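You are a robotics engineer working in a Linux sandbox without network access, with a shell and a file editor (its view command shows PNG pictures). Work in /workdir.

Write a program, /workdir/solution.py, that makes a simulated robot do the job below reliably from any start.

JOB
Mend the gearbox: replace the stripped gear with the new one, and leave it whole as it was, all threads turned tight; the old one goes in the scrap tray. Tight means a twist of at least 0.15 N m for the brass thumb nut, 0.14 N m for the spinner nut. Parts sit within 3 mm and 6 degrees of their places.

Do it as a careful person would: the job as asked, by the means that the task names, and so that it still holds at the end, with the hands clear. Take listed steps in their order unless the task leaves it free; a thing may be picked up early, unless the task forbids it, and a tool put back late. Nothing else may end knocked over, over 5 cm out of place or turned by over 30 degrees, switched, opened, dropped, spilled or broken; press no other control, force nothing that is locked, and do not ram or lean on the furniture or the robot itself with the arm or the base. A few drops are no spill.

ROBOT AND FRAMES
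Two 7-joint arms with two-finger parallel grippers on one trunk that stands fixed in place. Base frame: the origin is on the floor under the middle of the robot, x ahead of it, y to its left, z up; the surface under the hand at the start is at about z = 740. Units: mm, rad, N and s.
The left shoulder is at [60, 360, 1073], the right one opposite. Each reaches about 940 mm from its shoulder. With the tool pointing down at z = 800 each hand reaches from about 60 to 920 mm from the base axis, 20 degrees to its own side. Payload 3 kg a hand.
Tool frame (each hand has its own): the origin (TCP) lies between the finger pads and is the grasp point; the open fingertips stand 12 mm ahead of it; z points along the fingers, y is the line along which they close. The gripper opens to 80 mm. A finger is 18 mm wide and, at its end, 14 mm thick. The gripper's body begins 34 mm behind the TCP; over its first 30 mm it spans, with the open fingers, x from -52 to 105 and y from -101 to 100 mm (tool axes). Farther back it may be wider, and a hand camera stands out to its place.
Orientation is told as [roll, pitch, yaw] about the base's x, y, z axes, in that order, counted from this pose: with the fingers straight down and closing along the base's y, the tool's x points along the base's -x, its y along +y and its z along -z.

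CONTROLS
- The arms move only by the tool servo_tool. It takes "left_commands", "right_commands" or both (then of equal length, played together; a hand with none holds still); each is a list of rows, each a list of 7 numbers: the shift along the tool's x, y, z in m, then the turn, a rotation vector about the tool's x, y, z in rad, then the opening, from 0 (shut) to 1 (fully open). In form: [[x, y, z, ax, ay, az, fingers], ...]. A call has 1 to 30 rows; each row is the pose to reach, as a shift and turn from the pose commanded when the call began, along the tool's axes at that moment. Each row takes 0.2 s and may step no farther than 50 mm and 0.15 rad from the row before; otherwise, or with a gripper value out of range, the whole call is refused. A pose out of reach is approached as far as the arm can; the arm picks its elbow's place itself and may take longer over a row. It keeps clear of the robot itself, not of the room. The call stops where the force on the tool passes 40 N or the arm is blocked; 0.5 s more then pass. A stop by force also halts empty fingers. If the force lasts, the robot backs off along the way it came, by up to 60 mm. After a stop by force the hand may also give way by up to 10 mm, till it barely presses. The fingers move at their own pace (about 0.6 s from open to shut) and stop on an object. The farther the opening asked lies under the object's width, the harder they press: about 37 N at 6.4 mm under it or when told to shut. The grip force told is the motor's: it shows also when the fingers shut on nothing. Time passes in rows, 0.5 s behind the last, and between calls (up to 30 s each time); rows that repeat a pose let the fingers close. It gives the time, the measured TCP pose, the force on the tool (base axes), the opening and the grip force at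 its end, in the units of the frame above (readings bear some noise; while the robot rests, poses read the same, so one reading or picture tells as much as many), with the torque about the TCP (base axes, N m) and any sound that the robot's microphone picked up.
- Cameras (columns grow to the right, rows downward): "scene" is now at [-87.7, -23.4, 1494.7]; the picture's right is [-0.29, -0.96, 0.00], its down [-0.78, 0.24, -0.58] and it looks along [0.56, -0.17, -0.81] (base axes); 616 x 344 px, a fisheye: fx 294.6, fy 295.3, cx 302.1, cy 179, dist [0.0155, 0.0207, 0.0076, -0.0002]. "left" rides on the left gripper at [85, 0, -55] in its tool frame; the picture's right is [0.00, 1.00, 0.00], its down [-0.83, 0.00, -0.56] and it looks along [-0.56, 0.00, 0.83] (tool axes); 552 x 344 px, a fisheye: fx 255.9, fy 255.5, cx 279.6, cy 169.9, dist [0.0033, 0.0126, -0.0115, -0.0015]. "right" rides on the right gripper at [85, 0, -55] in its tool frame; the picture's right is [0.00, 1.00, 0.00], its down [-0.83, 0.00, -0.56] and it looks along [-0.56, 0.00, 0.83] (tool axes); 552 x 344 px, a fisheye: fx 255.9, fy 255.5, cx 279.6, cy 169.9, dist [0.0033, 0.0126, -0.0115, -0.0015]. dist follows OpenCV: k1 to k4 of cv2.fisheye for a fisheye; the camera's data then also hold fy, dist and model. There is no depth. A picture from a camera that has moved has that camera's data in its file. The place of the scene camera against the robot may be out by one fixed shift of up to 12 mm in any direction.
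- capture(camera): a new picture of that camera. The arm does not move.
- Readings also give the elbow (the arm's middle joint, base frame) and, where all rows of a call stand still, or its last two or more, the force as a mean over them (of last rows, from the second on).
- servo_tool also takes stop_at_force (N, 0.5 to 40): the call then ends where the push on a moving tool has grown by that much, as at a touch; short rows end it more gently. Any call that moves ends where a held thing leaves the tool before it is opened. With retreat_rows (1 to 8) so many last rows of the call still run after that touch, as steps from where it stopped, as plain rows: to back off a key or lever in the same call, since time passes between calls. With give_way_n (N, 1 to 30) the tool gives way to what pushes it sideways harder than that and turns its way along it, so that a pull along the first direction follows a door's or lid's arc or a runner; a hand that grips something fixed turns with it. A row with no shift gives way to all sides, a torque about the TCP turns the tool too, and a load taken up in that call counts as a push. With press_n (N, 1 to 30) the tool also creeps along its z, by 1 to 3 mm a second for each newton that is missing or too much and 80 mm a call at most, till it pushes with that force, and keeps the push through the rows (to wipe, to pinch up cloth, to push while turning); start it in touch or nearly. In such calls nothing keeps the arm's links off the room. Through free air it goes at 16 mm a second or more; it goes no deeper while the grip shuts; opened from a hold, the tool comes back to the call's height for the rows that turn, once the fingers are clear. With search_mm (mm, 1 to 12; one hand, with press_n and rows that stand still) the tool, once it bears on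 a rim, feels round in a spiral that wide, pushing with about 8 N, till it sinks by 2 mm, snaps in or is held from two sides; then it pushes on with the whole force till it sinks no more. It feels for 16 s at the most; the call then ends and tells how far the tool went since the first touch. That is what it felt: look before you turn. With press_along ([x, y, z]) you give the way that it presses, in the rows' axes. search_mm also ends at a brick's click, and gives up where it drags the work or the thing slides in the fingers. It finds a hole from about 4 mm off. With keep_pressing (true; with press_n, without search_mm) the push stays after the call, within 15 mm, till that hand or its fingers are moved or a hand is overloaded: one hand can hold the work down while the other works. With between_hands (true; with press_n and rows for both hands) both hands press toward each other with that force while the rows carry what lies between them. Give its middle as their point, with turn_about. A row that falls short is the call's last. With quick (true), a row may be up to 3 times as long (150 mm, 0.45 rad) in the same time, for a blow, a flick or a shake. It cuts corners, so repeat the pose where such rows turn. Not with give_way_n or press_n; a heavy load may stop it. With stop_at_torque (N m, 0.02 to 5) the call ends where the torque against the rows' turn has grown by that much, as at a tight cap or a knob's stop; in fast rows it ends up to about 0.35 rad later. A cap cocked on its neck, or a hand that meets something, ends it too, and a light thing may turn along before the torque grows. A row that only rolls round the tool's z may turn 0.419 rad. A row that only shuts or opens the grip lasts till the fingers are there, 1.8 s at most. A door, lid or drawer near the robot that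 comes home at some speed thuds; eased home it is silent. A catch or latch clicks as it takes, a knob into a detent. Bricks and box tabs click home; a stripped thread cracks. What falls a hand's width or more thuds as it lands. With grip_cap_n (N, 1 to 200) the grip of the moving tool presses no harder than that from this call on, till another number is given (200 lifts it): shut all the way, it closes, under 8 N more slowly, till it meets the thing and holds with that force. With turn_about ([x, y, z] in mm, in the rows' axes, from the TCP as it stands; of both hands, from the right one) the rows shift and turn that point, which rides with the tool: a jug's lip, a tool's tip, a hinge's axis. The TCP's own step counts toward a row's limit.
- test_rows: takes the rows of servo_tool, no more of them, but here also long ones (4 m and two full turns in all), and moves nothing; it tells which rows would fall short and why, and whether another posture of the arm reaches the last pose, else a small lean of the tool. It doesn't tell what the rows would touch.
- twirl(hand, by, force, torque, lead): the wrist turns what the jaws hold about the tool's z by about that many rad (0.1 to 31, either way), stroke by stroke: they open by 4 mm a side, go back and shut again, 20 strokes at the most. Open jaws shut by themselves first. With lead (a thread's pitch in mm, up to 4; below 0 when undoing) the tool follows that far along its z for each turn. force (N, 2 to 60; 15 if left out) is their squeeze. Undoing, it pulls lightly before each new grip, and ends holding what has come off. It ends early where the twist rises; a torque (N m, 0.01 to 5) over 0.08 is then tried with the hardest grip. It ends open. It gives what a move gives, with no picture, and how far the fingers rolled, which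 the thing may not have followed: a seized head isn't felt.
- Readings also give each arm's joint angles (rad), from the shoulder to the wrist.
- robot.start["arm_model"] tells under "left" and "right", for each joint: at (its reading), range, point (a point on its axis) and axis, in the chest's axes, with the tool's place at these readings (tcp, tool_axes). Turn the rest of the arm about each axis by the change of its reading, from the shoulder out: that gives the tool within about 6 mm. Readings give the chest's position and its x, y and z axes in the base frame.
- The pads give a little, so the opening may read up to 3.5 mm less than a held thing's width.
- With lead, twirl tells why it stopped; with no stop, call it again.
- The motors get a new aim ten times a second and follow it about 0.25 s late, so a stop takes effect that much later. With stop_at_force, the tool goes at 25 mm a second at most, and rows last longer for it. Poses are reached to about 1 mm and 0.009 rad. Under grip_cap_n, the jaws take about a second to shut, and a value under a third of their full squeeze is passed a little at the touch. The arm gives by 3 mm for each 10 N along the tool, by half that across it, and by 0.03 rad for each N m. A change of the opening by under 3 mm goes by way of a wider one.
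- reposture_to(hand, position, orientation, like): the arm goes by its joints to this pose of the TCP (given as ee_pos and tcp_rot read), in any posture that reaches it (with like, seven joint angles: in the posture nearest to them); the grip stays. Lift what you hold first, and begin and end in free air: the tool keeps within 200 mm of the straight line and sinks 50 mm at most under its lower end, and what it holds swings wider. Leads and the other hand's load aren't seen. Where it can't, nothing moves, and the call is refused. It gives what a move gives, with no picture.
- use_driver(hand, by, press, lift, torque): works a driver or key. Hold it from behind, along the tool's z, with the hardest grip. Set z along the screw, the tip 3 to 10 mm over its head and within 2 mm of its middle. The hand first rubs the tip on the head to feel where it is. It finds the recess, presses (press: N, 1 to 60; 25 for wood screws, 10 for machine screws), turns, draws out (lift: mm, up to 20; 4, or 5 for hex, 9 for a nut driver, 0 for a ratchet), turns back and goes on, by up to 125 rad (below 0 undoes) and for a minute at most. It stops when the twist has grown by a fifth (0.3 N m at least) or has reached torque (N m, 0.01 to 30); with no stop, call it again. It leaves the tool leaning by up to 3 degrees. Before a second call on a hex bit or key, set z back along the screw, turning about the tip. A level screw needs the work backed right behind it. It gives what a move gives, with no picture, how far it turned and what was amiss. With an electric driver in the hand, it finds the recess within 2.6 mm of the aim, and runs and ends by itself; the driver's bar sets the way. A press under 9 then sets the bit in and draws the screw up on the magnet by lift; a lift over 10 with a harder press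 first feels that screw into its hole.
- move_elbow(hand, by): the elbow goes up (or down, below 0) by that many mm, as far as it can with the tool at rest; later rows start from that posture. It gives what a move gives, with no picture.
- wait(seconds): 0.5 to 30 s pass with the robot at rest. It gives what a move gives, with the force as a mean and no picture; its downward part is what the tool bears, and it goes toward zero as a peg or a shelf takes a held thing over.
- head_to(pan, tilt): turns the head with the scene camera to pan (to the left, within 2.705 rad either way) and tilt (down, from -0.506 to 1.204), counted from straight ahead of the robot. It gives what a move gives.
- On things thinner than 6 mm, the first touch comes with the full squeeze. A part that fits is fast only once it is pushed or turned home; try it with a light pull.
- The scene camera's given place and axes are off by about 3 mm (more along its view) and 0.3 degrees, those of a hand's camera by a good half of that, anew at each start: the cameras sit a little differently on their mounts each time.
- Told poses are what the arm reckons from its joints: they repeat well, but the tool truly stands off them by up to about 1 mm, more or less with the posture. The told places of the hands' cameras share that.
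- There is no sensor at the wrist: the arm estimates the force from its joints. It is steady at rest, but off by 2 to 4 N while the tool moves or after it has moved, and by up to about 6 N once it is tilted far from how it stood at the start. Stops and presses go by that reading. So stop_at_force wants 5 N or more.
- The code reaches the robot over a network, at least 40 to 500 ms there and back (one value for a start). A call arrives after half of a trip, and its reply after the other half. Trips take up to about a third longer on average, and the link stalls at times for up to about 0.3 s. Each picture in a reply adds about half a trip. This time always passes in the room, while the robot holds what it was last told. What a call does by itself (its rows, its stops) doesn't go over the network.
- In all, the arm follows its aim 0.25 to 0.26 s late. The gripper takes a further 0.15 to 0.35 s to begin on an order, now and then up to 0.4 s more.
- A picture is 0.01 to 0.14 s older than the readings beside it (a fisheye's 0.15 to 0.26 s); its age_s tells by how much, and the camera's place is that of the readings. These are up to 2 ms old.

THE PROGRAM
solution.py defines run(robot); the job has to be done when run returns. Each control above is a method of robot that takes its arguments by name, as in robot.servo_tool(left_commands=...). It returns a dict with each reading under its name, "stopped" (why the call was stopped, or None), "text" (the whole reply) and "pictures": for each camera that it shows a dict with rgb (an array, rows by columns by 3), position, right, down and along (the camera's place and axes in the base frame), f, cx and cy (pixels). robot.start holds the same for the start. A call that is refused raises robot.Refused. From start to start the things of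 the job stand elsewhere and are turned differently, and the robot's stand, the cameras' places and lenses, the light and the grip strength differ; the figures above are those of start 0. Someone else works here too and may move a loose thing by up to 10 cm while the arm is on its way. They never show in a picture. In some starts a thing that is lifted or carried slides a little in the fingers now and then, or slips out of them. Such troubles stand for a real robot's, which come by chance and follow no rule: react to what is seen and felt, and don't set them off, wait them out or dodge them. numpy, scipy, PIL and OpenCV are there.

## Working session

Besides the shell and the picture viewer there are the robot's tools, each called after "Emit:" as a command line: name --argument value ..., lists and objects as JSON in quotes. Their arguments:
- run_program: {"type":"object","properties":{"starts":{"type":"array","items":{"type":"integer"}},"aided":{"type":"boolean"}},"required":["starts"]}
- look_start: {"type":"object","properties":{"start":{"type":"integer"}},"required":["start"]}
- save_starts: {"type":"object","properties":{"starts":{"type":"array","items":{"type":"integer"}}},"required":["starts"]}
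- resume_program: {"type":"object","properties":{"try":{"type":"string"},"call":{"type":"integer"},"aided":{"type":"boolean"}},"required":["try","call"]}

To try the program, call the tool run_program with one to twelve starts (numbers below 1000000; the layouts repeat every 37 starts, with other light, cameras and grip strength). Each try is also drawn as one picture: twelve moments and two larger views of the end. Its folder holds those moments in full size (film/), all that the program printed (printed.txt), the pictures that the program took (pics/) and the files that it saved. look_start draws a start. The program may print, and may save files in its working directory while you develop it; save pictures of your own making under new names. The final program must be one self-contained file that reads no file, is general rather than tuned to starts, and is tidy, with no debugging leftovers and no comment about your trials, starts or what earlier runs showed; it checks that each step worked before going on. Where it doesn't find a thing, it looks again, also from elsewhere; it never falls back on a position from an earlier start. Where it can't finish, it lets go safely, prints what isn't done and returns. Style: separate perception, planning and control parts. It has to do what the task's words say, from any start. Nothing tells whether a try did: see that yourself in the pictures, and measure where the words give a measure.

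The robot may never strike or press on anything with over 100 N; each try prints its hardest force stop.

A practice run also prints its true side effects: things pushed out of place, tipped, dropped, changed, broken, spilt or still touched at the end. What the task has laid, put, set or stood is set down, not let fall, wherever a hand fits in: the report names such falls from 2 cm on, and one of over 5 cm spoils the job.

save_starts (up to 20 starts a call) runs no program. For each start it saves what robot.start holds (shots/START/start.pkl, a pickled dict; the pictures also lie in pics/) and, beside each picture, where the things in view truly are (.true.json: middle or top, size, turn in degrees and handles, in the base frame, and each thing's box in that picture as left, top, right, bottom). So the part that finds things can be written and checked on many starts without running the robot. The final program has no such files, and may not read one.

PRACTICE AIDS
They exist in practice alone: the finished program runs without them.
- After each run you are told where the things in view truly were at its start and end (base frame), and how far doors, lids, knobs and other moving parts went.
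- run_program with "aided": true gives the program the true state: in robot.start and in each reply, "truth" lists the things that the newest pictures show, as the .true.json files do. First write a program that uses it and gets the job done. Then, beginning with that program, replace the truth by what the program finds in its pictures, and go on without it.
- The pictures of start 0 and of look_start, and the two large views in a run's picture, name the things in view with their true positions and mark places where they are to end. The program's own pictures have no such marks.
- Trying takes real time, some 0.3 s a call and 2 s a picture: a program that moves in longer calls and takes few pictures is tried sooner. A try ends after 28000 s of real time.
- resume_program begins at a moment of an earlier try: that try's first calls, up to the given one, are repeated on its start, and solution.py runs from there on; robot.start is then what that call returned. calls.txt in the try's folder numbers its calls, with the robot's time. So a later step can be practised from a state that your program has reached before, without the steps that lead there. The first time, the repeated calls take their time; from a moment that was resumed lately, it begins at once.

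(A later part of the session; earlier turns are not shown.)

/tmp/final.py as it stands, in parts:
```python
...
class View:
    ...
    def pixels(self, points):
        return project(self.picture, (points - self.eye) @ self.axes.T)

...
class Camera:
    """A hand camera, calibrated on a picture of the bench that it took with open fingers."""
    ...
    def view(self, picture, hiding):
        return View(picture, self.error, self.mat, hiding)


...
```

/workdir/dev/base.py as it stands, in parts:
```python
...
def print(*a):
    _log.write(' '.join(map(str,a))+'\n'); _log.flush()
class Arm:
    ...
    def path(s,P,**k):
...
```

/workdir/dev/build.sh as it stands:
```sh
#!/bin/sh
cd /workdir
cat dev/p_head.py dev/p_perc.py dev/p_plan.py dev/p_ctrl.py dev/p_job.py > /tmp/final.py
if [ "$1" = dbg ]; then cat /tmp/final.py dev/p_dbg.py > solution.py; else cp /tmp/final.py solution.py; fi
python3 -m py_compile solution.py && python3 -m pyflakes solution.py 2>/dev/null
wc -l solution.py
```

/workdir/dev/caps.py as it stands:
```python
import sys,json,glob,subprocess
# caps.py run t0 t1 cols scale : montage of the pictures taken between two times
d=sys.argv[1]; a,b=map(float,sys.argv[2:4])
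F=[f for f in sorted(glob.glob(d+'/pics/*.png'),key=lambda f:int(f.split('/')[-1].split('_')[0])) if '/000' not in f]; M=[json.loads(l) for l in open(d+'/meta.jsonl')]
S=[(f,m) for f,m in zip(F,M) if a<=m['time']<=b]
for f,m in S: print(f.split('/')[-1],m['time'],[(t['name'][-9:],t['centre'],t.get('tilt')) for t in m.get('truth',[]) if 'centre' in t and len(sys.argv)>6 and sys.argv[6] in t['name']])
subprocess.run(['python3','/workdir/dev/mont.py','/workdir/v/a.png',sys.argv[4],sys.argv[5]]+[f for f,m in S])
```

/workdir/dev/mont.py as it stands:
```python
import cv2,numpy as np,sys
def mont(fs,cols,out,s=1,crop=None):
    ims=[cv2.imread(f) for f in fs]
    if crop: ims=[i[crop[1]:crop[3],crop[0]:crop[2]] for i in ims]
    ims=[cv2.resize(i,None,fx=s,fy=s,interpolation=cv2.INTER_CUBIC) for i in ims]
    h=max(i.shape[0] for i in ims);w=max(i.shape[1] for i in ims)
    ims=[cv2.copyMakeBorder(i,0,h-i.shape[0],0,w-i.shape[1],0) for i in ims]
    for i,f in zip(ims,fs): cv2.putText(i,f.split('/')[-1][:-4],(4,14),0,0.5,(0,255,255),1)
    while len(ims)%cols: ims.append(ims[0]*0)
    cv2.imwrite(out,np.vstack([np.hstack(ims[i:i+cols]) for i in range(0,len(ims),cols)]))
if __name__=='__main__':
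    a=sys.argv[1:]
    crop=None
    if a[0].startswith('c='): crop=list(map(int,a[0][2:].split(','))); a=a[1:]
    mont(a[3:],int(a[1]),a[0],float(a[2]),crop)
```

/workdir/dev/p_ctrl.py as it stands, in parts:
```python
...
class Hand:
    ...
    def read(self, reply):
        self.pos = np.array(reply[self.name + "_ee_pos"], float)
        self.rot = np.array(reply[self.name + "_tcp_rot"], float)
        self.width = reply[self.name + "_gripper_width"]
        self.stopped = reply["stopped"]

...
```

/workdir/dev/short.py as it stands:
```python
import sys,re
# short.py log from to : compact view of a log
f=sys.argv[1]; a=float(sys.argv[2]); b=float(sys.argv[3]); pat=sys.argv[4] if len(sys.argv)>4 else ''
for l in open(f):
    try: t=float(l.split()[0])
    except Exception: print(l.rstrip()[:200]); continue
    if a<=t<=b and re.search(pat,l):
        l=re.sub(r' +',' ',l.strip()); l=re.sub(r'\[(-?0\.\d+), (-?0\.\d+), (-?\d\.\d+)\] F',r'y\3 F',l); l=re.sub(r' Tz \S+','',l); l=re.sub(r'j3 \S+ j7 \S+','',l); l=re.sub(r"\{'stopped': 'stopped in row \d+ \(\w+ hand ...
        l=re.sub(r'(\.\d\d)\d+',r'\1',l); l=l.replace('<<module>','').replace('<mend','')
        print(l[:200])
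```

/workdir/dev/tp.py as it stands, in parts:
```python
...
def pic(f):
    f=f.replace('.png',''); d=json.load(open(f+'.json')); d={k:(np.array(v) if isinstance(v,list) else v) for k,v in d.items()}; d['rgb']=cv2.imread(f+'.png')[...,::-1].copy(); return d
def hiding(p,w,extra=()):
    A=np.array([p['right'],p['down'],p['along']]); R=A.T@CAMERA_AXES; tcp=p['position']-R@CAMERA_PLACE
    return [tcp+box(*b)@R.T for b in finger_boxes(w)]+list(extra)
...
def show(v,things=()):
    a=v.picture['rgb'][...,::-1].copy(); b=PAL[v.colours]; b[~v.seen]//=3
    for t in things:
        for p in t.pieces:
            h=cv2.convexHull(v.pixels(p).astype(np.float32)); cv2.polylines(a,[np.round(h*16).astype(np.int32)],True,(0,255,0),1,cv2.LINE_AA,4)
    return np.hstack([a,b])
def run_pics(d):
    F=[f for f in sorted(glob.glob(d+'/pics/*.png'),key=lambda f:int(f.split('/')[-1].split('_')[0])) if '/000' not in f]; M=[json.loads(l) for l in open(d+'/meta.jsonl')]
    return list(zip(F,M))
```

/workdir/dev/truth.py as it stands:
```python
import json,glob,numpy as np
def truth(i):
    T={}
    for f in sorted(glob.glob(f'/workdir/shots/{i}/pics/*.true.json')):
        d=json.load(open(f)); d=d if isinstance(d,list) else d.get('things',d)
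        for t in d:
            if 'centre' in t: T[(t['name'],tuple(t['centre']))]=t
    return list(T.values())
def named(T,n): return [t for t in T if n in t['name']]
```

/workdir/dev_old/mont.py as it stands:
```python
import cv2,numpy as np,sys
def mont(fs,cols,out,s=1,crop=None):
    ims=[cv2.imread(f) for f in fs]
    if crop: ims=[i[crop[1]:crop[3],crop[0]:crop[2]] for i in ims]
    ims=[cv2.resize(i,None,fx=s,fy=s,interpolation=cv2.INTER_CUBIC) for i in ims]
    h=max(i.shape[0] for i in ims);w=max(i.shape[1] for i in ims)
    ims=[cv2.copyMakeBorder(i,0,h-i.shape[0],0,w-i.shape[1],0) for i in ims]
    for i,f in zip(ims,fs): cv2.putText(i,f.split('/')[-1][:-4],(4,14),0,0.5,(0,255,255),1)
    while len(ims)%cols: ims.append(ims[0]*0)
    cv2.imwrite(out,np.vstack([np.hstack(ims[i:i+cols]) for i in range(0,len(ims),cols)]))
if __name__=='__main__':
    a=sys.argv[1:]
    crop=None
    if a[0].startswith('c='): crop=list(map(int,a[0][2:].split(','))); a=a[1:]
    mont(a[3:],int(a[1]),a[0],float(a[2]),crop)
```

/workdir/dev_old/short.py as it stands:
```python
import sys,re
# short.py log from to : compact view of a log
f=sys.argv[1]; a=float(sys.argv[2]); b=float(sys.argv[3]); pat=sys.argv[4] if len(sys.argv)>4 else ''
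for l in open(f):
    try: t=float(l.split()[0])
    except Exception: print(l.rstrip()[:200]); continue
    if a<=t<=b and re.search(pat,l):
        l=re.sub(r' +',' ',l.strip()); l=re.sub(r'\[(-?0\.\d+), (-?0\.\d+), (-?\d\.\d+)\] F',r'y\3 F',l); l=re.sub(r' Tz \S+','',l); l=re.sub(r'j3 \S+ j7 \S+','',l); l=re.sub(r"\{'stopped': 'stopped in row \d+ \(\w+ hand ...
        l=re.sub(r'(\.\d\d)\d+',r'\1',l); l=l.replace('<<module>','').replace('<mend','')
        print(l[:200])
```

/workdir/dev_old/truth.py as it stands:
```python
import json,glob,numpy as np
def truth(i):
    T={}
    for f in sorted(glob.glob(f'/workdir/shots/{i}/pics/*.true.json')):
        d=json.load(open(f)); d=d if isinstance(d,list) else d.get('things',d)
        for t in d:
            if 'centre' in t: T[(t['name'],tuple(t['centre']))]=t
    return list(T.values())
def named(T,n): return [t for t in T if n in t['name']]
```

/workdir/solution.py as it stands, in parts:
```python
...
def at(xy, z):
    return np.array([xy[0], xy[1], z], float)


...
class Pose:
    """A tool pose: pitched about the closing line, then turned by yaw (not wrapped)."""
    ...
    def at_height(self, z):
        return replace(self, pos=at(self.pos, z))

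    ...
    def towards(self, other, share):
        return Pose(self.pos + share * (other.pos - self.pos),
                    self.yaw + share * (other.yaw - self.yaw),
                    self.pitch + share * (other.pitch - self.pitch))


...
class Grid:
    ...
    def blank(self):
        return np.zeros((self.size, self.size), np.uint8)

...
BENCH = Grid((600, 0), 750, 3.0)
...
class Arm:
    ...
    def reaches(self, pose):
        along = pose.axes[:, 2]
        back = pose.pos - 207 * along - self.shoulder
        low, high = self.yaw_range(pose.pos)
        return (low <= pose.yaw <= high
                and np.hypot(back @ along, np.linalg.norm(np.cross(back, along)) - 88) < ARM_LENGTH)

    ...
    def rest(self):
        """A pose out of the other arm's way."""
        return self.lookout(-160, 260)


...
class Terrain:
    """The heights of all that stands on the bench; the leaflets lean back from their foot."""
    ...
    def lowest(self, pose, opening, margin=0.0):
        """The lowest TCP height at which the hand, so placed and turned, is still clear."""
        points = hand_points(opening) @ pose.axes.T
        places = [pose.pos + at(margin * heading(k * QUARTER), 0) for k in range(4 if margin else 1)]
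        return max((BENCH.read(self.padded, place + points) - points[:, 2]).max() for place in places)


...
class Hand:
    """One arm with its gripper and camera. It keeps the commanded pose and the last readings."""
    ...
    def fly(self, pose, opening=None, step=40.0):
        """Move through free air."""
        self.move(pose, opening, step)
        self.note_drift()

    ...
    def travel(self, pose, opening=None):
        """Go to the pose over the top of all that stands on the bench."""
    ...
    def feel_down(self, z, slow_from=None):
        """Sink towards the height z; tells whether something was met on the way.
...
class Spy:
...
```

```bash
cd /workdir; python3 dev/short.py runs/015_start12/log.txt 0 330 | cut -c1-150 | awk 'NR<=150'
```

```text
1.5 #1 fly<travel<survey l [ 629.6 219.5 1127.8] y0.0 F [-1.6, -0.2, 0.1] w 80.1 g0 
1.5 #2 capture left look<survey<_run_code
3.4 #3 fly<travel<survey r [ 630. -220.4 1128.3] y0.00 F [1.2, 1.3, -0.4] w 80.1 g0 
3.4 #4 capture right look<survey<_run_code
10.9 #5 fly<travel<use r [ 470.8 -478.7 1128. ] y0.00 F [0.7, 1.1, -0.5] w 80.1 g0 
13.1 #6 fly<travel<measure_gearbox l [682. 100.1 950.2] y0.01 F [-2.0, -0.6, 0.6] w 80.1 g0 
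13.1 #7 capture left look<measure_gearbox<_run_code
17.7 #8 fly<travel<close_on l [798.9 101.1 927.8] y-1.76 F [-0.3, -1.8, 0.8] w 40.9 g0 
19.0 #9 fly<travel<close_on l [798.6 100.6 924.1] y-1.76 F [-0.7, -0.8, 0.8] w 40.9 g0 
21.8 #10 feel_down<close_on<unscrew l [798.4 100.1 880.9] y-1.76 F [0.2, 0.2, 1.0] w 40.9 g0 
23.2 #11 feel_down<close_on<unscrew l [798.7 99.9 878.3] y-1.76 F [0.9, -0.9, 0.7] w 40.9 g0 
24.7 #12 grip<close_on<unscrew l [800.1 100. 877.7] y-1.76 F [5.2, -3.2, 0.9] w 25.5 g33  {propelle [ -0.1 0. -18.7] y-90 t0} {spinner [-0.1 0. 3.3] y
28.6 #13 grip<unscrew<detach l [800.1 100.3 878.1] y2.94 F [-0.1, 0.3, 0.5] w 25.5 g33  {propelle [ -0.1 -0.3 -19.1] y-90 t0} {spinner [-0.1 -0.3 1.9]
29.6 #14 unscrew<detach<strip l [800.1 100.3 878.1] y2.94 F [0.0, 0.5, 0.6] w 25.5 g32  {propelle [ -0.1 -0.3 -19.1] y-90 t0} {spinner [-0.1 -0.3 1.9]
32.9 #15 unscrew<detach<strip l [800. 100.3 879. ] y1.16 F [-0.6, -0.7, -6.1] w 25.5 g33  {propelle [ 0. -0.3 -20. ] y-90 t0} {spinner [ 0. -0.3 2. ] 
38.1 #16 grip<unscrew<detach l [800.5 100.1 879.5] y2.94 F [-0.2, -1.8, 1.5] w 26.0 g33  {propelle [ -0.5 -0.1 -20.5] y-90 t0} {spinner [-0.5 -0.1 1.5
41.4 #17 unscrew<detach<strip l [799.9 99.7 880.3] y1.16 F [1.0, -3.2, -4.2] w 26.0 g33  {propelle [ 0.1 0.3 -21.3] y-90 t0} {spinner [0.1 0.3 1.7] y6
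46.5 #18 grip<unscrew<detach l [800.4 100.3 879.6] y2.94 F [-1.1, -0.1, 0.0] w 25.5 g33  {propelle [ -0.4 -0.3 -20.6] y-90 t0} {spinner [-0.4 -0.3 2.4
49.7 #19 unscrew<detach<strip l [800.2 100. 880.3] y1.16 F [0.6, -1.2, -5.1] w 25.5 g33  {propelle [ -0.2 0. -21.3] y-90 t0} {spinner [-0.2 0. 2.7] y-
55.0 #20 grip<unscrew<detach l [799.9 100.1 880.7] y2.94 F [0.5, -0.9, -0.5] w 26.0 g33  {propelle [ 0.1 -0.1 -21.7] y-90 t0} {spinner [ 0.1 -0.1 2.3]
58.3 #21 unscrew<detach<strip l [800.5 100.5 881.7] y1.16 F [0.8, -2.2, -6.1] w 26.0 g33  {propelle [ -0.5 -0.5 -22.7] y-90 t0} {spinner [-0.5 -0.5 1.
63.9 #22 grip<unscrew<detach l [800.8 100.1 881.2] y2.94 F [-0.8, 1.3, 0.0] w 26.0 g34  {propelle [ -0.8 -0.1 -22.2] y-90 t0} {spinner [-0.8 -0.1 1.8]
67.2 #23 unscrew<detach<strip l [800.1 99.8 882.1] y1.16 F [1.3, -0.2, -5.6] w 25.8 g33  {propelle [ -0.1 0.2 -23.1] y-90 t0} {spinner [-0.1 0.2 1.9] 
72.5 #24 grip<unscrew<detach l [800.1 100.1 882.4] y2.94 F [-0.7, -0.9, 0.7] w 25.5 g33  {propelle [ -0.1 -0.1 -23.4] y-90 t0} {spinner [-0.1 -0.1 1.6
75.8 #25 unscrew<detach<strip l [800.3 100.3 883.2] y1.16 F [0.1, -1.6, -5.8] w 25.5 g32  {propelle [ -0.3 -0.3 -24.2] y-90 t0} {spinner [-0.3 -0.3 1.
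80.8 #26 grip<unscrew<detach l [800.5 100. 883.4] y2.94 F [0.0, 0.1, -0.6] w 26.0 g33  {propelle [ -0.5 0. -24.4] y-90 t0} {spinner [-0.5 0. 1.6] y18 
84.1 #27 unscrew<detach<strip l [799.9 100. 884.4] y1.16 F [0.5, -1.4, -6.6] w 26.0 g33  {propelle [ 0.1 0. -25.4] y-90 t0} {spinner [0.1 0. 1.6] y-84
89.8 #28 grip<unscrew<detach l [799.9 100.2 884. ] y2.94 F [-0.5, -0.1, 0.3] w 25.5 g33  {propelle [ 0.1 -0.2 -25. ] y-90 t0} {spinner [ 0.1 -0.2 2. ]
93.1 #29 unscrew<detach<strip l [800.1 100.3 884.9] y1.16 F [0.7, -2.5, -5.6] w 25.5 g32  {propelle [ -0.1 -0.3 -25.9] y-90 t0} {spinner [-0.1 -0.3 1.
98.0 #30 grip<unscrew<detach l [800.1 100.2 885.1] y2.94 F [0.1, -0.6, 0.7] w 26.0 g33  {propelle [ -0.1 -0.2 -26.1] y-90 t0} {spinner [-0.1 -0.2 0.9]
101.2 #31 unscrew<detach<strip l [799.7 100.7 888.9] y1.16 F [0.1, -2.6, 0.0] w 26.0 g33  {propelle [ 0.3 -0.7 -29.9] y-90 t0} {spinner [ 0.3 -0.7 1.1
102.7 #32 fly<rise<unscrew l [800.1 100.6 905.1] y1.16 F [-1.4, -1.4, -0.7] w 26.0 g33  {spinner [-0.1 -0.6 0.9] y71 t0}
104.0 #33 fly<rise<travel l [799.8 100.3 927.5] y1.16 F [-1.0, -1.1, -0.6] w 26.0 g33  {spinner [ 0.2 -0.3 0.5] y71 t0}
107.7 #34 fly<travel<put_away l [677.5 365.7 928.4] y0.01 F [-1.5, -0.1, 0.3] w 26.0 g33  {spinner [-0.5 -0.7 0.6] y5 t0}
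107.7 #35 capture left look<put_away<strip
110.8 #36 fly<travel<set_down l [677.8 366.8 928. ] y0.00 F [-0.6, -1.5, 0.6] w 26.0 g32  {spinner [ 0.2 -0.8 1. ] y5 t0}
112.8 #37 fly<travel<set_down l [678. 366.3 807.5] y0.00 F [-1.8, -0.6, 0.3] w 26.0 g33  {spinner [ 0. -0.3 0.5] y5 t0}
115.3 #38 feel_down<set_down<put_away l [677.9 366.5 774.2] y0.00 F [0.2, -1.1, 0.5] w 26.0 g33  {spinner [ 0.1 -0.5 0.8] y5 t0}
117.5 #39 feel_down<set_down<put_away l [678.1 366.4 764.1] y0.00 F [-0.2, -1.6, -0.3] w 26.0 g33  {spinner [-0.1 -0.4 0.9] y5 t0} STOP the force on t
118.6 #40 feel_down<set_down<put_away l [678.3 366.4 764.1] y0.00 F [-1.5, -1.8, 4.1] w 26.0 g33  {spinner [-0.3 -0.4 0.9] y5 t0}
119.7 #41 feel_down<set_down<put_away l [678.3 366.4 764.1] y0.00 F [-0.3, -1.8, 0.5] w 26.0 g33  {spinner [-0.3 -0.4 0.9] y5 t0}
121.2 #42 release<set_down<put_away l [678.3 366.4 764.1] y0.00 F [-0.1, -1.7, 0.1] w 40.9 g0 
122.6 #43 fly<rise<set_down l [677.9 366.4 806. ] y0.00 F [-0.4, -0.4, -0.5] w 40.9 g0 
124.6 #44 fly<rise<travel l [678.4 366.3 928.6] y0.00 F [-0.9, -1.5, -1.0] w 40.9 g0 
128.2 #45 fly<travel<close_on l [800.4 99.5 927.3] y-1.58 F [-0.7, -0.5, 0.2] w 31.9 g0 
129.7 #46 fly<travel<close_on l [801.4 100.6 895.6] y-1.57 F [-0.9, -0.2, 1.4] w 31.9 g0 
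131.7 #47 feel_down<close_on<detach l [800.2 100.8 870.3] y-1.57 F [-0.4, -0.5, 1.3] w 31.9 g0 
133.0 #48 feel_down<close_on<detach l [799.9 100.8 867.3] y-1.57 F [-1.5, -1.0, 1.5] w 31.9 g0 
134.5 #49 grip<close_on<detach l [800. 100.8 866.3] y-1.57 F [-1.7, -0.7, 1.9] w 17.1 g32  {gear gua [ 0. -0.8 -40.3] y-90 t0} {propelle [ 0. -0.8 -7.
136.3 #50 detach<strip l [800. 101. 894.] y-1.57 F [-0.7, -1.7, -0.5] w 17.1 g33  {propelle [ 0. -1. -7.] y-90 t0}
137.6 #51 fly<rise<travel l [799.8 100.9 927.7] y-1.57 F [-0.4, -0.3, -0.6] w 17.1 g33  {propelle [ 0.2 -0.9 -7.7] y-90 t0}
140.1 #52 fly<travel<put_away l [740.2 365.5 929.4] y-1.57 F [-0.6, -1.4, -0.5] w 17.1 g33  {propelle [-0.2 -1.5 -7.4] y-90 t0}
140.1 #53 capture left look<put_away<strip
142.8 #54 fly<travel<set_down l [740.3 367.3 928. ] y-1.57 F [-1.2, -1.4, 0.2] w 17.1 g33  {propelle [-0.3 -1.3 -7. ] y-90 t0}
144.8 #55 fly<travel<set_down l [739.9 367.6 806.9] y-1.57 F [-0.3, -0.1, 0.5] w 17.1 g32  {propelle [ 0.1 -0.6 -7.9] y-90 t0}
147.2 #56 feel_down<set_down<put_away l [739.9 367.8 773.1] y-1.57 F [-0.8, -1.4, 0.8] w 17.1 g33  {propelle [ 0.1 -0.8 -7.1] y-90 t0}
149.6 #57 feel_down<set_down<put_away l [739.7 368.1 761.5] y-1.57 F [-0.3, 0.4, 1.1] w 17.1 g33  {propelle [ 0.3 -1.1 -7.5] y-90 t0} STOP the force o
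150.7 #58 feel_down<set_down<put_away l [739.8 368. 761.4] y-1.57 F [-1.6, 0.4, 4.6] w 17.1 g33  {propelle [ 0.2 -1. -7.4] y-90 t0}
151.7 #59 feel_down<set_down<put_away l [739.8 368. 761.5] y-1.58 F [-0.6, 0.5, 1.5] w 17.1 g33  {propelle [ 0.2 -1. -7.5] y-90 t0}
153.2 #60 release<set_down<put_away l [739.8 368. 761.6] y-1.58 F [-0.3, 0.1, 0.7] w 31.9 g0 
154.6 #61 fly<rise<set_down l [739.3 367.5 806.3] y-1.58 F [-0.3, -1.2, -0.4] w 32.2 g0 
156.7 #62 fly<rise<travel l [739.6 367.7 927.3] y-1.58 F [0.2, -0.9, -0.3] w 32.2 g0 
159.7 #63 fly<travel<close_on l [802.4 157. 928.1] y-1.69 F [0.0, -0.4, -0.8] w 37.0 g0 
161.9 #64 fly<travel<close_on l [800.8 155.7 871.9] y-1.7 F [-0.9, -2.3, 1.3] w 37.0 g0 
163.9 #65 feel_down<close_on<unscrew l [801. 156.2 848.2] y-1.7 F [0.0, -1.2, 1.3] w 37.0 g0 
165.2 #66 feel_down<close_on<unscrew l [800.8 156.1 844.7] y-1.7 F [0.0, -1.5, 1.7] w 37.0 g0 
166.7 #67 grip<close_on<unscrew l [800. 156.6 845.2] y-1.7 F [-3.0, -1.1, 2.0] w 21.8 g33  {nut [ 0. -0.6 -8.2] y-90 t0}
170.0 #68 grip<unscrew<detach l [800. 156.2 844.4] y3.01 F [0.2, -2.0, -0.4] w 21.8 g33  {nut [ 0. -0.2 -7.4] y-90 t0}
171.1 #69 unscrew<detach<strip l [800. 156.3 844.4] y3.01 F [0.0, -1.2, 0.0] w 21.8 g33  {nut [ 0. -0.3 -7.4] y-90 t0}
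174.3 #70 unscrew<detach<strip l [800.4 156.8 845.2] y1.23 F [0.2, -0.2, -5.5] w 21.8 g32  {nut [-0.4 -0.8 -7.2] y168 t0}
179.9 #71 grip<unscrew<detach l [799.6 156.3 845.9] y3.01 F [-0.8, 0.0, 0.5] w 22.1 g33  {nut [ 0.4 -0.3 -7.9] y168 t0}
183.1 #72 unscrew<detach<strip l [800.4 156.9 846.6] y1.23 F [0.9, -1.7, -5.5] w 22.1 g33  {nut [-0.4 -0.9 -8.6] y66 t0}
188.4 #73 grip<unscrew<detach l [800. 156.4 846.5] y3.01 F [0.6, -1.8, 0.2] w 21.6 g33  {nut [ 0. -0.4 -8.5] y65 t0}
191.7 #74 unscrew<detach<strip l [800.2 156.5 847. ] y1.23 F [0.1, -1.4, -5.7] w 21.6 g34  {nut [-0.2 -0.5 -8. ] y-37 t0}
197.0 #75 grip<unscrew<detach l [800. 156.2 846.5] y3.01 F [-0.9, -1.9, 0.3] w 22.1 g32  {nut [ 0. -0.2 -7.5] y-37 t0}
200.2 #76 unscrew<detach<strip l [800.1 156.3 847.3] y1.23 F [0.1, -1.6, -3.6] w 22.1 g34  {nut [-0.1 -0.3 -8.3] y-139 t0}
205.8 #77 grip<unscrew<detach l [800.6 156.1 847.3] y3.01 F [0.0, -2.9, 1.4] w 21.6 g33  {nut [-0.6 -0.1 -8.3] y-140 t0}
209.1 #78 unscrew<detach<strip l [800.1 155.9 848.2] y1.23 F [0.1, 0.2, -4.1] w 21.6 g33  {nut [-0.1 0.1 -8.2] y118 t0}
214.0 #79 grip<unscrew<detach l [801.1 156.2 849.1] y3.01 F [0.8, -1.9, 1.5] w 22.1 g33  {nut [-1.1 -0.2 -9.1] y118 t0}
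217.3 #80 unscrew<detach<strip l [800. 155.6 849.7] y1.23 F [-3.9, -1.8, -4.5] w 22.1 g33  {nut [ 0. 0.4 -9.7] y17 t0}
222.6 #81 grip<unscrew<detach l [801.1 156.4 849.8] y3.01 F [0.3, 0.4, -0.8] w 21.8 g33  {nut [-1.1 -0.4 -9.8] y16 t0}
225.8 #82 unscrew<detach<strip l [799.8 155.5 850.6] y1.23 F [-3.0, -1.9, -4.4] w 21.8 g33  {nut [ 0.2 0.5 -9.6] y-86 t0}
231.1 #83 grip<unscrew<detach l [800.2 156.1 850.3] y3.01 F [-1.1, -0.6, 0.1] w 21.6 g33  {nut [-0.2 -0.1 -9.3] y-86 t0}
234.3 #84 unscrew<detach<strip l [800.2 156.1 851. ] y1.22 F [0.8, -0.7, -4.7] w 21.6 g33  {nut [-0.2 -0.1 -9. ] y172 t0}
239.6 #85 grip<unscrew<detach l [800.4 156.3 850.5] y3.01 F [0.3, 0.1, 0.9] w 22.1 g33  {nut [-0.4 -0.3 -8.5] y172 t0}
242.8 #86 unscrew<detach<strip l [800.3 155.6 853.6] y1.23 F [-0.1, -1.3, -0.5] w 22.1 g33  {nut [-0.3 -0.6 -9.6] y70 t0}
244.3 #87 fly<rise<unscrew l [800.4 155.7 870.7] y1.22 F [-0.4, -0.4, -0.7] w 22.1 g33  {nut [-0.4 -0.7 -9.7] y70 t0}
245.8 #88 fly<rise<travel l [800. 155.7 927.5] y1.23 F [-0.4, -0.8, -1.0] w 22.1 g33  {nut [ 0. 0.3 -9.5] y70 t0}
248.7 #89 fly<travel<put_away l [675.8 428.5 928.1] y0.11 F [-0.7, -0.5, 0.5] w 22.1 g33  {nut [ 0.2 -0.5 -9.1] y6 t0}
248.7 #90 capture left look<put_away<strip
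252.2 #91 fly<travel<set_down l [679. 426.1 928. ] y-0.76 F [-0.9, -1.2, -0.6] w 22.1 g33  {nut [ 0. -1.1 -9. ] y-44 t0}
254.0 #92 fly<travel<set_down l [679.7 426.3 808.3] y-0.77 F [-0.6, -0.6, 0.2] w 22.1 g33  {nut [ 0.3 -1.3 -9.3] y-45 t0}
256.5 #93 feel_down<set_down<put_away l [678.5 425.4 774.9] y-0.77 F [0.2, -0.5, 0.5] w 22.1 g33  {nut [ 0.5 -0.4 -8.9] y-45 t0}
258.7 #94 feel_down<set_down<put_away l [678.9 426. 765.2] y-0.77 F [-0.5, -0.4, -0.8] w 22.1 g33  {nut [ 0.1 -1. -9.2] y-45 t0} STOP the force on the
259.8 #95 feel_down<set_down<put_away l [678.8 426.1 765.2] y-0.77 F [-2.7, -0.8, 2.9] w 22.1 g33  {nut [ 0.2 -1.1 -9.2] y-45 t0}
260.8 #96 feel_down<set_down<put_away l [678.8 426.1 765.2] y-0.77 F [-1.1, -0.7, -0.8] w 22.1 g33  {nut [ 0.2 -1.1 -9.2] y-45 t0}
262.1 #97 release<set_down<put_away l [678.8 426.1 765.2] y-0.77 F [-1.1, -0.5, -1.2] w 37.0 g0 
263.5 #98 fly<rise<set_down l [678.6 425.8 807.1] y-0.77 F [-1.2, -1.1, -0.3] w 37.0 g0 
266.1 #99 fly<rise<travel l [679.8 425.6 927.6] y-0.76 F [-0.8, -1.2, 0.1] w 37.0 g0 
269.6 #100 fly<travel<close_on l [800.1 44. 928.2] y-1.83 F [-1.2, -2.0, -0.4] w 37.0 g0 
271.1 #101 fly<travel<close_on l [799.5 43.9 873.4] y-1.83 F [-1.1, -1.6, 1.1] w 37.0 g0 
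273.1 #102 feel_down<close_on<unscrew l [799.1 44. 847.4] y-1.83 F [-0.7, -0.5, 0.6] w 37.0 g0 
274.4 #103 feel_down<close_on<unscrew l [799.4 43.9 844.8] y-1.83 F [-0.5, -0.6, 0.8] w 37.0 g0 
275.8 #104 grip<close_on<unscrew l [800. 43.8 844.8] y-1.83 F [3.9, -2.5, 0.3] w 21.6 g33  {nut [ 0. 0.2 -7.8] y-90 t0}
280.3 #105 grip<unscrew<detach l [799.7 44.2 844.8] y2.88 F [-2.9, 2.6, 3.3] w 21.6 g33  {nut [ 0.3 -0.2 -7.8] y-90 t0}
281.4 #106 unscrew<detach<strip l [799.7 44.2 844.8] y2.88 F [-1.1, 1.1, 2.7] w 21.6 g33  {nut [ 0.3 -0.2 -7.8] y-90 t0}
284.6 #107 unscrew<detach<strip l [800.5 44.5 845.6] y1.10 F [9.5, -2.7, -3.0] w 21.6 g33  {nut [-0.5 -0.5 -7.6] y168 t0}
290.1 #108 grip<unscrew<detach l [800. 44.1 844.9] y2.87 F [-1.0, 0.9, -0.7] w 22.1 g33  {nut [ 0. -0.1 -6.9] y168 t0}
293.4 #109 unscrew<detach<strip l [800.2 44.2 845.4] y1.10 F [-1.1, 2.1, -2.4] w 22.1 g33  {nut [-0.2 -0.2 -7.4] y66 t0}
298.4 #110 grip<unscrew<detach l [800.1 43.8 845.7] y2.88 F [1.3, -1.3, -0.4] w 21.8 g33  {nut [-0.1 0.2 -7.7] y66 t0}
301.7 #111 unscrew<detach<strip l [800.2 44.2 846.3] y1.09 F [-0.4, -2.1, -5.3] w 21.6 g33  {nut [-0.2 -0.2 -7.3] y-36 t0}
307.4 #112 grip<unscrew<detach l [800.2 44.1 846.2] y2.87 F [-1.1, -1.5, 0.5] w 21.8 g34  {nut [-0.2 -0.1 -7.2] y-36 t0}
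310.6 #113 unscrew<detach<strip l [800.2 44.3 847.1] y1.09 F [-0.6, 1.1, -3.4] w 21.8 g33  {nut [-0.2 -0.3 -8.1] y-138 t0}
315.5 #114 grip<unscrew<detach l [800.1 44.2 847.5] y2.87 F [1.6, -0.6, -0.6] w 22.1 g33  {nut [-0.1 -0.2 -8.5] y-138 t0}
318.8 #115 unscrew<detach<strip l [800.3 44.4 848.1] y1.1 F [-0.9, 1.5, -1.8] w 22.1 g33  {nut [-0.3 -0.4 -8.1] y120 t0}
323.8 #116 grip<unscrew<detach l [800.3 44.2 847.4] y2.87 F [-1.3, 0.5, -0.4] w 21.6 g33  {nut [-0.3 -0.2 -7.4] y120 t0}
327.1 #117 unscrew<detach<strip l [800.3 44.2 848. ] y1.09 F [0.9, -1.9, -3.2] w 21.6 g32  {nut [-0.3 -0.2 -8. ] y18 t0}
```

```bash
cd /workdir; python3 dev/caps.py runs/015_start41 0 2000 5 0.58 | tail -30 | cut -c1-100; ls runs/015_start41/film
```

```text
212_left.png 431.6 []
216_right.png 441.6 []
226_right.png 457.3 []
236_right.png 473.4 []
238_right.png 475.1 []
242_left.png 484.3 []
245_left.png 487.4 []
269_left.png 532.6 []
273_left.png 536.6 []
295_left.png 575.8 []
309_left.png 605.6 []
325_left.png 629.1 []
328_left.png 632.7 []
379_left.png 722.7 []
391_left.png 740.3 []
393_left.png 742.6 []
396_left.png 746.9 []
406_left.png 762.6 []
409_left.png 767.3 []
420_left.png 783.1 []
423_left.png 787.1 []
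432_left.png 801.2 []
435_left.png 806.0 []
486_left.png 895.9 []
498_left.png 913.6 []
501_left.png 918.5 []
511_left.png 934.1 []
514_left.png 939.7 []
525_left.png 955.1 []
528_left.png 960.0 []
00_0s.png
01_47s.png
02_81s.png
03_126s.png
04_184s.png
05_234s.png
06_327s.png
07_407s.png
08_564s.png
09_772s.png
10_856s.png
11_977s.png
```

View /workdir/runs/015_start41/film.png

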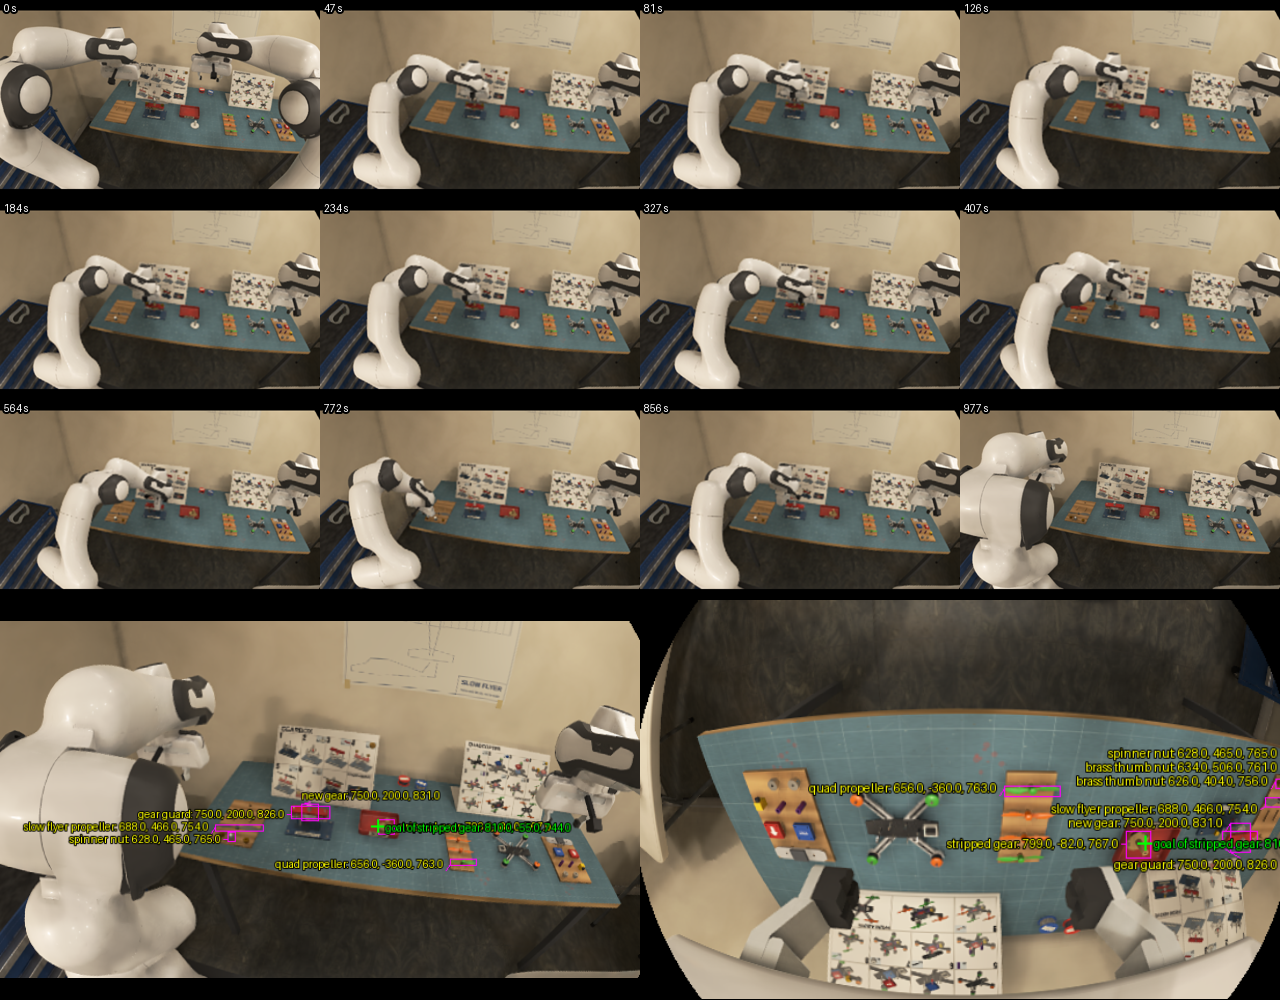

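```bash
cd /workdir; cp -r dev dev_015; cat > dev/x1.py <<'EOF'

def experiment(robot):
    L, R = Hand(robot, "left"), Hand(robot, "right")
    R.travel(R.arm.rest())
    place = np.array([590., 230.])
    for yaw in (-1.2, -2.0, -2.6, -3.14, 0.0, 1.2):
        for pitch in (-35, 55, 65):
            pose = Pose(at(place, 770), yaw, np.radians(pitch))
            rows = L.rows([(p, 40) for p in (L.aim.towards(pose, k / 6) for k in range(1, 7))])
            print(yaw, pitch, L.arm.reaches(pose), robot.test_rows(left_commands=rows)["text"][:150].replace("\n", "|"))
    place = np.array([580., 240.])
    L.travel(Pose(at(place, 860), -np.pi / 2 - 0.5), 30)
    for pitch in (0, -20, -26, -32, -38, 30, 42, 50, 58, 66):
        pose = Pose(at(place, 830), -np.pi / 2 - 0.5 if pitch < 0 else -2.6, np.radians(pitch))
        L.fly(pose)
        model = Terrain([], BENCH.blank() > 0).lowest(pose, 30)
        L.fly(pose.at_height(model + 12))
        L.feel_down(745)
        print("pitch", pitch, "model", round(model - 740, 1), "touch", np.round(L.pos - [0, 0, 740], 1), np.round(L.rot, 2), _last["left_ft_torque"], _last["left_joint angles"], _last["left_elbow"])
        robot.capture(camera="scene") if pitch in (-38, 58) else None
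        L.fly(L.aim.at_height(830))
def run(robot):
    try: experiment(Spy(robot))
    except Exception:
        import traceback; print(traceback.format_exc()[-600:])
EOF
sh dev/build.sh dbg; cat dev/x1.py >> solution.py; python3 - <<'EOF'
import sys; sys.path.insert(0,'/workdir/dev')
from truth import *
for i in range(27):
    T=truth(i); g=lambda n:[t['centre'][:2] for t in named(T,n)][:1]
    print(i,g('guard'),g('new gear'),g('scrap tray'))
EOF
```

```text
1316 solution.py
0 [[750.0, 100.0]] [[609.0, 88.0]] [[703.0, -136.0]]
1 [[750.0, 250.0]] [[672.0, 103.0]] [[810.0, -5.0]]
2 [[750.0, 300.0]] [[646.0, 245.0]] []
3 [[750.0, 100.0]] [[648.0, 177.0]] [[810.0, -155.0]]
4 [[750.0, 200.0]] [[686.0, -99.0]] [[810.0, -55.0]]
5 [[750.0, 100.0]] [[618.0, 12.0]] [[810.0, -155.0]]
6 [[750.0, 150.0]] [[600.0, -20.0]] []
7 [[750.0, 150.0]] [[626.0, 93.0]] [[810.0, -105.0]]
8 [[750.0, 150.0]] [[858.0, 82.0]] [[715.0, -86.0]]
9 [[750.0, 100.0]] [[638.0, 216.0]] [[746.0, -102.0]]
10 [[750.0, 250.0]] [[764.0, -35.0]] [[629.0, 121.0]]
11 [[750.0, 200.0]] [[617.0, 183.0]] [[810.0, -55.0]]
12 [[800.0, 100.0]] [[683.0, -158.0]] []
13 [[800.0, 100.0]] [[653.0, 17.0]] [[704.0, -190.0]]
14 [[750.0, 150.0]] [[651.0, -54.0]] []
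15 [[750.0, 250.0]] [[657.0, -3.0]] []
16 [[750.0, 100.0]] [[651.0, -37.0]] []
17 [[800.0, 200.0]] [[644.0, 32.0]] []
18 [[750.0, 150.0]] [[603.0, 35.0]] [[743.0, -49.0]]
19 [[750.0, 100.0]] [[673.0, 215.0]] [[810.0, -155.0]]
20 [[750.0, 200.0]] [[617.0, -59.0]] [[810.0, -55.0]]
21 [[750.0, 100.0]] [[686.0, -50.0]] []
22 [[750.0, 250.0]] [[639.0, 167.0]] [[810.0, -5.0]]
23 [[800.0, 200.0]] [[743.0, 18.0]] [[860.0, -55.0]]
24 [[750.0, 200.0]] [[671.0, 82.0]] []
25 [[750.0, 150.0]] [[620.0, -72.0]] []
26 [[800.0, 150.0]] [[686.0, 57.0]] []
```

```bash
cd /workdir; sed -i 's/\[580., 240.\]/[605., 230.]/' dev/x1.py; sh dev/build.sh dbg; cat dev/x1.py >> solution.py
```

```text
1316 solution.py
```

Emit:
run_program --starts '[4]' --aided true

```text
start 4: the program ran to its end; ended at 106 s after 85 calls; force stops 0; side effects: none; picture: runs/016_start4/film.png
truly, at the start (base frame, mm): new gear middle [686.0, -99.0, 763.0], turned 107.0 degrees; gear guard middle [750.0, 200.0, 826.0], turned -90.0 degrees; slow flyer propeller middle [750.0, 200.0, 859.0], turned -90.0 degrees; brass thumb nut middle [750.0, 256.0, 837.0], turned -90.0 degrees; brass thumb nut middle [750.0, 144.0, 837.0], turned -90.0 degrees; spinner nut middle [750.0, 200.0, 880.0], turned -90.0 degrees; stripped gear middle [750.0, 200.0, 831.0], turned -90.0 degrees; scrap tray top [810.0, -55.0, 744.0], turned -90.0 degrees; quad propeller middle [656.0, -360.0, 763.0], turned -90.0 degrees; quad propeller middle [712.0, -360.0, 763.0], turned -90.0 degrees; quad propeller middle [768.0, -360.0, 763.0], turned -90.0 degrees; propeller board middle [740.0, -360.0, 752.0], turned -90.0 degrees; quad propeller middle [824.0, -360.0, 763.0], turned -90.0 degrees; scrap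 tray middle [810.0, -55.0, 754.0], turned -90.0 degrees
truly, at the end (base frame, mm): new gear middle [686.0, -99.0, 763.0], turned 107.0 degrees; gear guard middle [750.0, 200.0, 826.0], turned -90.0 degrees; slow flyer propeller middle [750.0, 200.0, 859.0], turned -90.0 degrees; brass thumb nut middle [750.0, 256.0, 837.0], turned -90.0 degrees; brass thumb nut middle [750.0, 144.0, 837.0], turned -90.0 degrees; spinner nut middle [750.0, 200.0, 880.0], turned -90.0 degrees; stripped gear middle [750.0, 200.0, 831.0], turned -90.0 degrees; scrap tray top [810.0, -55.0, 744.0], turned -90.0 degrees; drive parts board middle [730.0, 465.0, 752.0], turned -90.0 degrees; scrap tray middle [810.0, -55.0, 754.0], turned -90.0 degrees; leaflet middle [1004.0, 191.0, 873.0], turned -93.0 degrees; quad propeller middle [656.0, -360.0, 763.0], turned -90.0 degrees
-1.2 -35 True every row is in reach
-1.2 55 True every row is in reach
-1.2 65 True every row is in reach
-2.0 -35 True every row is in reach
-2.0 55 True every row is in reach
-2.0 65 True every row is in reach
-2.6 -35 True every row is in reach
-2.6 55 True every row is in reach
-2.6 65 True every row is in reach
-3.14 -35 True every row is in reach
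-3.14 55 True every row is in reach
-3.14 65 True every row is in reach
0.0 -35 True every row is in reach
0.0 55 True every row is in reach
0.0 65 True every row is in reach
1.2 -35 True every row is in reach
1.2 55 True every row is in reach
1.2 65 True every row is in reach
pitch 0 model 12.0 touch [604.9 230.2  12.1] [ 0.  -0.  -2.6] [0.05, 0.1, 0.13] [0.091, 0.623, 0.126, 2.133, -0.185, 0.396, -2.234] [308.9, 327.0, 1281.9]
pitch -20 model 14.7 touch [605.2 230.   14.5] [ 0.   -0.35 -2.07] [0.07, -0.04, 0.25] [-0.093, 0.668, 0.265, 2.039, 0.288, 0.602, -2.194] [319.0, 362.1, 1272.1]
pitch -26 model 15.2 touch [605.  230.3  14.9] [ 0.   -0.45 -2.07] [0.21, 0.09, 0.17] [-0.164, 0.695, 0.316, 2.005, 0.346, 0.674, -2.26] [323.0, 377.9, 1264.8]
pitch -32 model 26.2 touch [605.6 229.6  15.2] [ 0.   -0.56 -2.07] [0.16, -0.1, 0.32] [-0.23, 0.735, 0.358, 1.955, 0.384, 0.768, -2.32] [328.9, 393.0, 1256.0]
pitch -38 model 37.5 touch [605.3 229.7  18.9] [-0.   -0.66 -2.07] [0.44, -0.1, 0.19] [-0.284, 0.766, 0.393, 1.915, 0.415, 0.855, -2.356] [332.1, 406.9, 1247.9]
pitch 30 model 15.4 touch [605.  229.4  15. ] [ 0.    0.52 -2.6 ] [0.21, -0.02, 0.2] [0.702, 0.686, -0.51, 2.154, -1.304, 0.087, -0.963] [281.0, 225.9, 1272.1]
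pitch 42 model 15.6 touch [605.5 229.8  15. ] [-0.    0.73 -2.6 ] [0.27, 0.09, 0.17] [0.81, 0.712, -0.548, 2.119, -1.731, 0.251, -0.466] [270.0, 201.9, 1266.0]
pitch 50 model 18.5 touch [605.2 230.1  14.8] [-0.    0.88 -2.6 ] [0.14, 0.06, 0.28] [0.876, 0.728, -0.55, 2.133, -1.841, 0.407, -0.298] [261.1, 185.0, 1262.0]
pitch 58 model 27.4 touch [604.8 230.   20.1] [ 0.    1.01 -2.6 ] [0.5, 0.1, 0.45] [0.937, 0.738, -0.552, 2.159, -1.868, 0.555, -0.215] [252.1, 171.9, 1259.0]
pitch 66 model 35.7 touch [605.  229.6  29.1] [-0.01  1.15 -2.61] [0.32, -0.04, 0.29] [1.002, 0.757, -0.56, 2.183, -1.881, 0.7, -0.154] [240.9, 158.1, 1255.2]
```

```bash
cd /workdir; cat > /tmp/t7.py <<'EOF'
exec(open('/workdir/dev/tp.py').read())
P=run_pics('runs/015_start23'); P8=run_pics('runs/015_start8')
print([(i,round(m['time']),m['by'][1]) for i,(f,m) in enumerate(P)])
print([(i,round(m['time']),m['by'][1]) for i,(f,m) in enumerate(P8)])
fs=[P[2][0],P[-7][0],P[-6][0],P8[-1][0]]
ims=[cv2.resize(cv2.imread(f),None,fx=1.4,fy=1.4,interpolation=cv2.INTER_CUBIC) for f in fs]
cv2.imwrite('v/a.png',np.vstack([np.hstack(ims[:2]),np.hstack(ims[2:])]))
EOF
python3 /tmp/t7.py
```

```text
[(0, 2, 'survey'), (1, 3, 'survey'), (2, 13, 'measure_gearbox'), (3, 105, 'put_away'), (4, 138, 'put_away'), (5, 257, 'locate'), (6, 260, 'locate'), (7, 263, 'locate'), (8, 266, 'locate'), (9, 372, 'locate'), (10, 374, 'locate'), (11, 378, 'locate'), (12, 380, 'locate'), (13, 383, 'locate'), (14, 386, 'locate'), (15, 389, 'locate')]
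[(0, 1, 'survey'), (1, 3, 'survey'), (2, 11, 'measure_gearbox'), (3, 97, 'put_away'), (4, 124, 'put_away'), (5, 222, 'put_away'), (6, 322, 'put_away'), (7, 351, 'put_away'), (8, 379, 'locate'), (9, 393, 'locate'), (10, 393, 'locate'), (11, 395, 'locate')]
```

View /workdir/v/a.png

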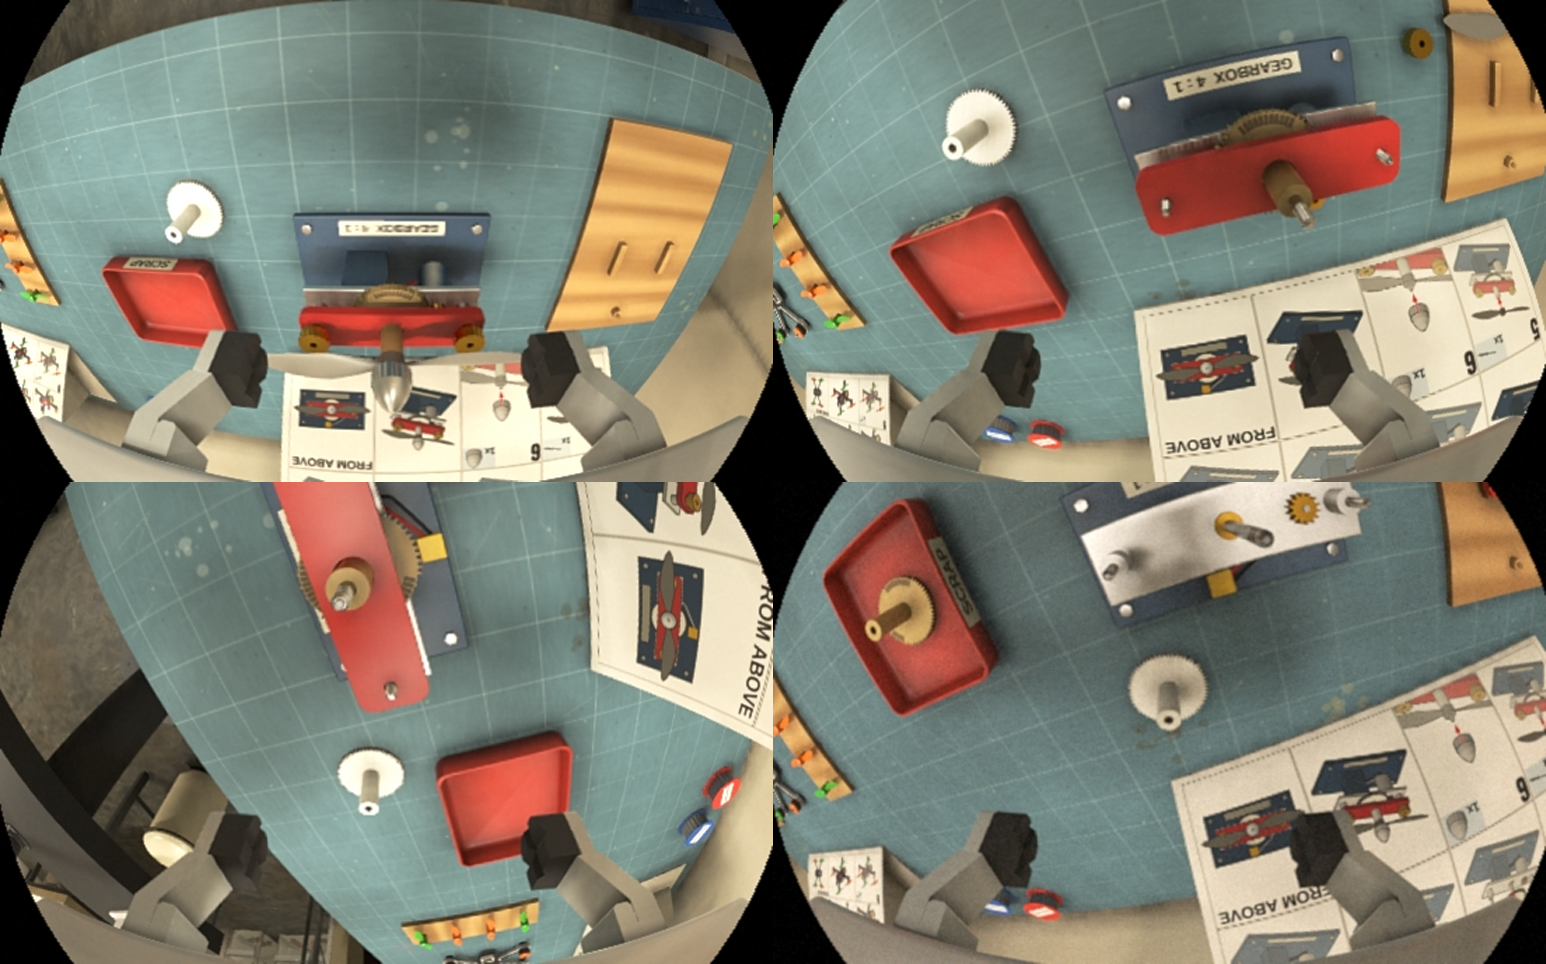

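```bash
cd /workdir; cat > /tmp/t8.py <<'EOF'
exec(open('/workdir/dev/tp.py').read())
ims=[]
for r in (12,10,13,17,1,2,26,43):
    P=run_pics(f'runs/015_start{r}')
    f,m=[(f,m) for f,m in P if m['by'][1]=='pick_up'][-1]
    p=pic(f); P0=pic(P[0][0]); v=Camera(P0,80).view(p,hiding(p,80))
    t=[t for t in m['truth'] if 'spinner' in t['name'] and 'centre' in t][0]
    c=v.pixels(np.array(t['centre'],float)).astype(int); s=show(v)
    a=s[c[1]-40:c[1]+40,c[0]-40:c[0]+40]; b=s[c[1]-40:c[1]+40,552+c[0]-40:552+c[0]+40]
    ims.append(cv2.resize(np.vstack([a,b]),None,fx=2.3,fy=2.3,interpolation=cv2.INTER_CUBIC))
cv2.imwrite('v/a.png',np.hstack(ims))
EOF
python3 /tmp/t8.py
```

```text
(no output)
```

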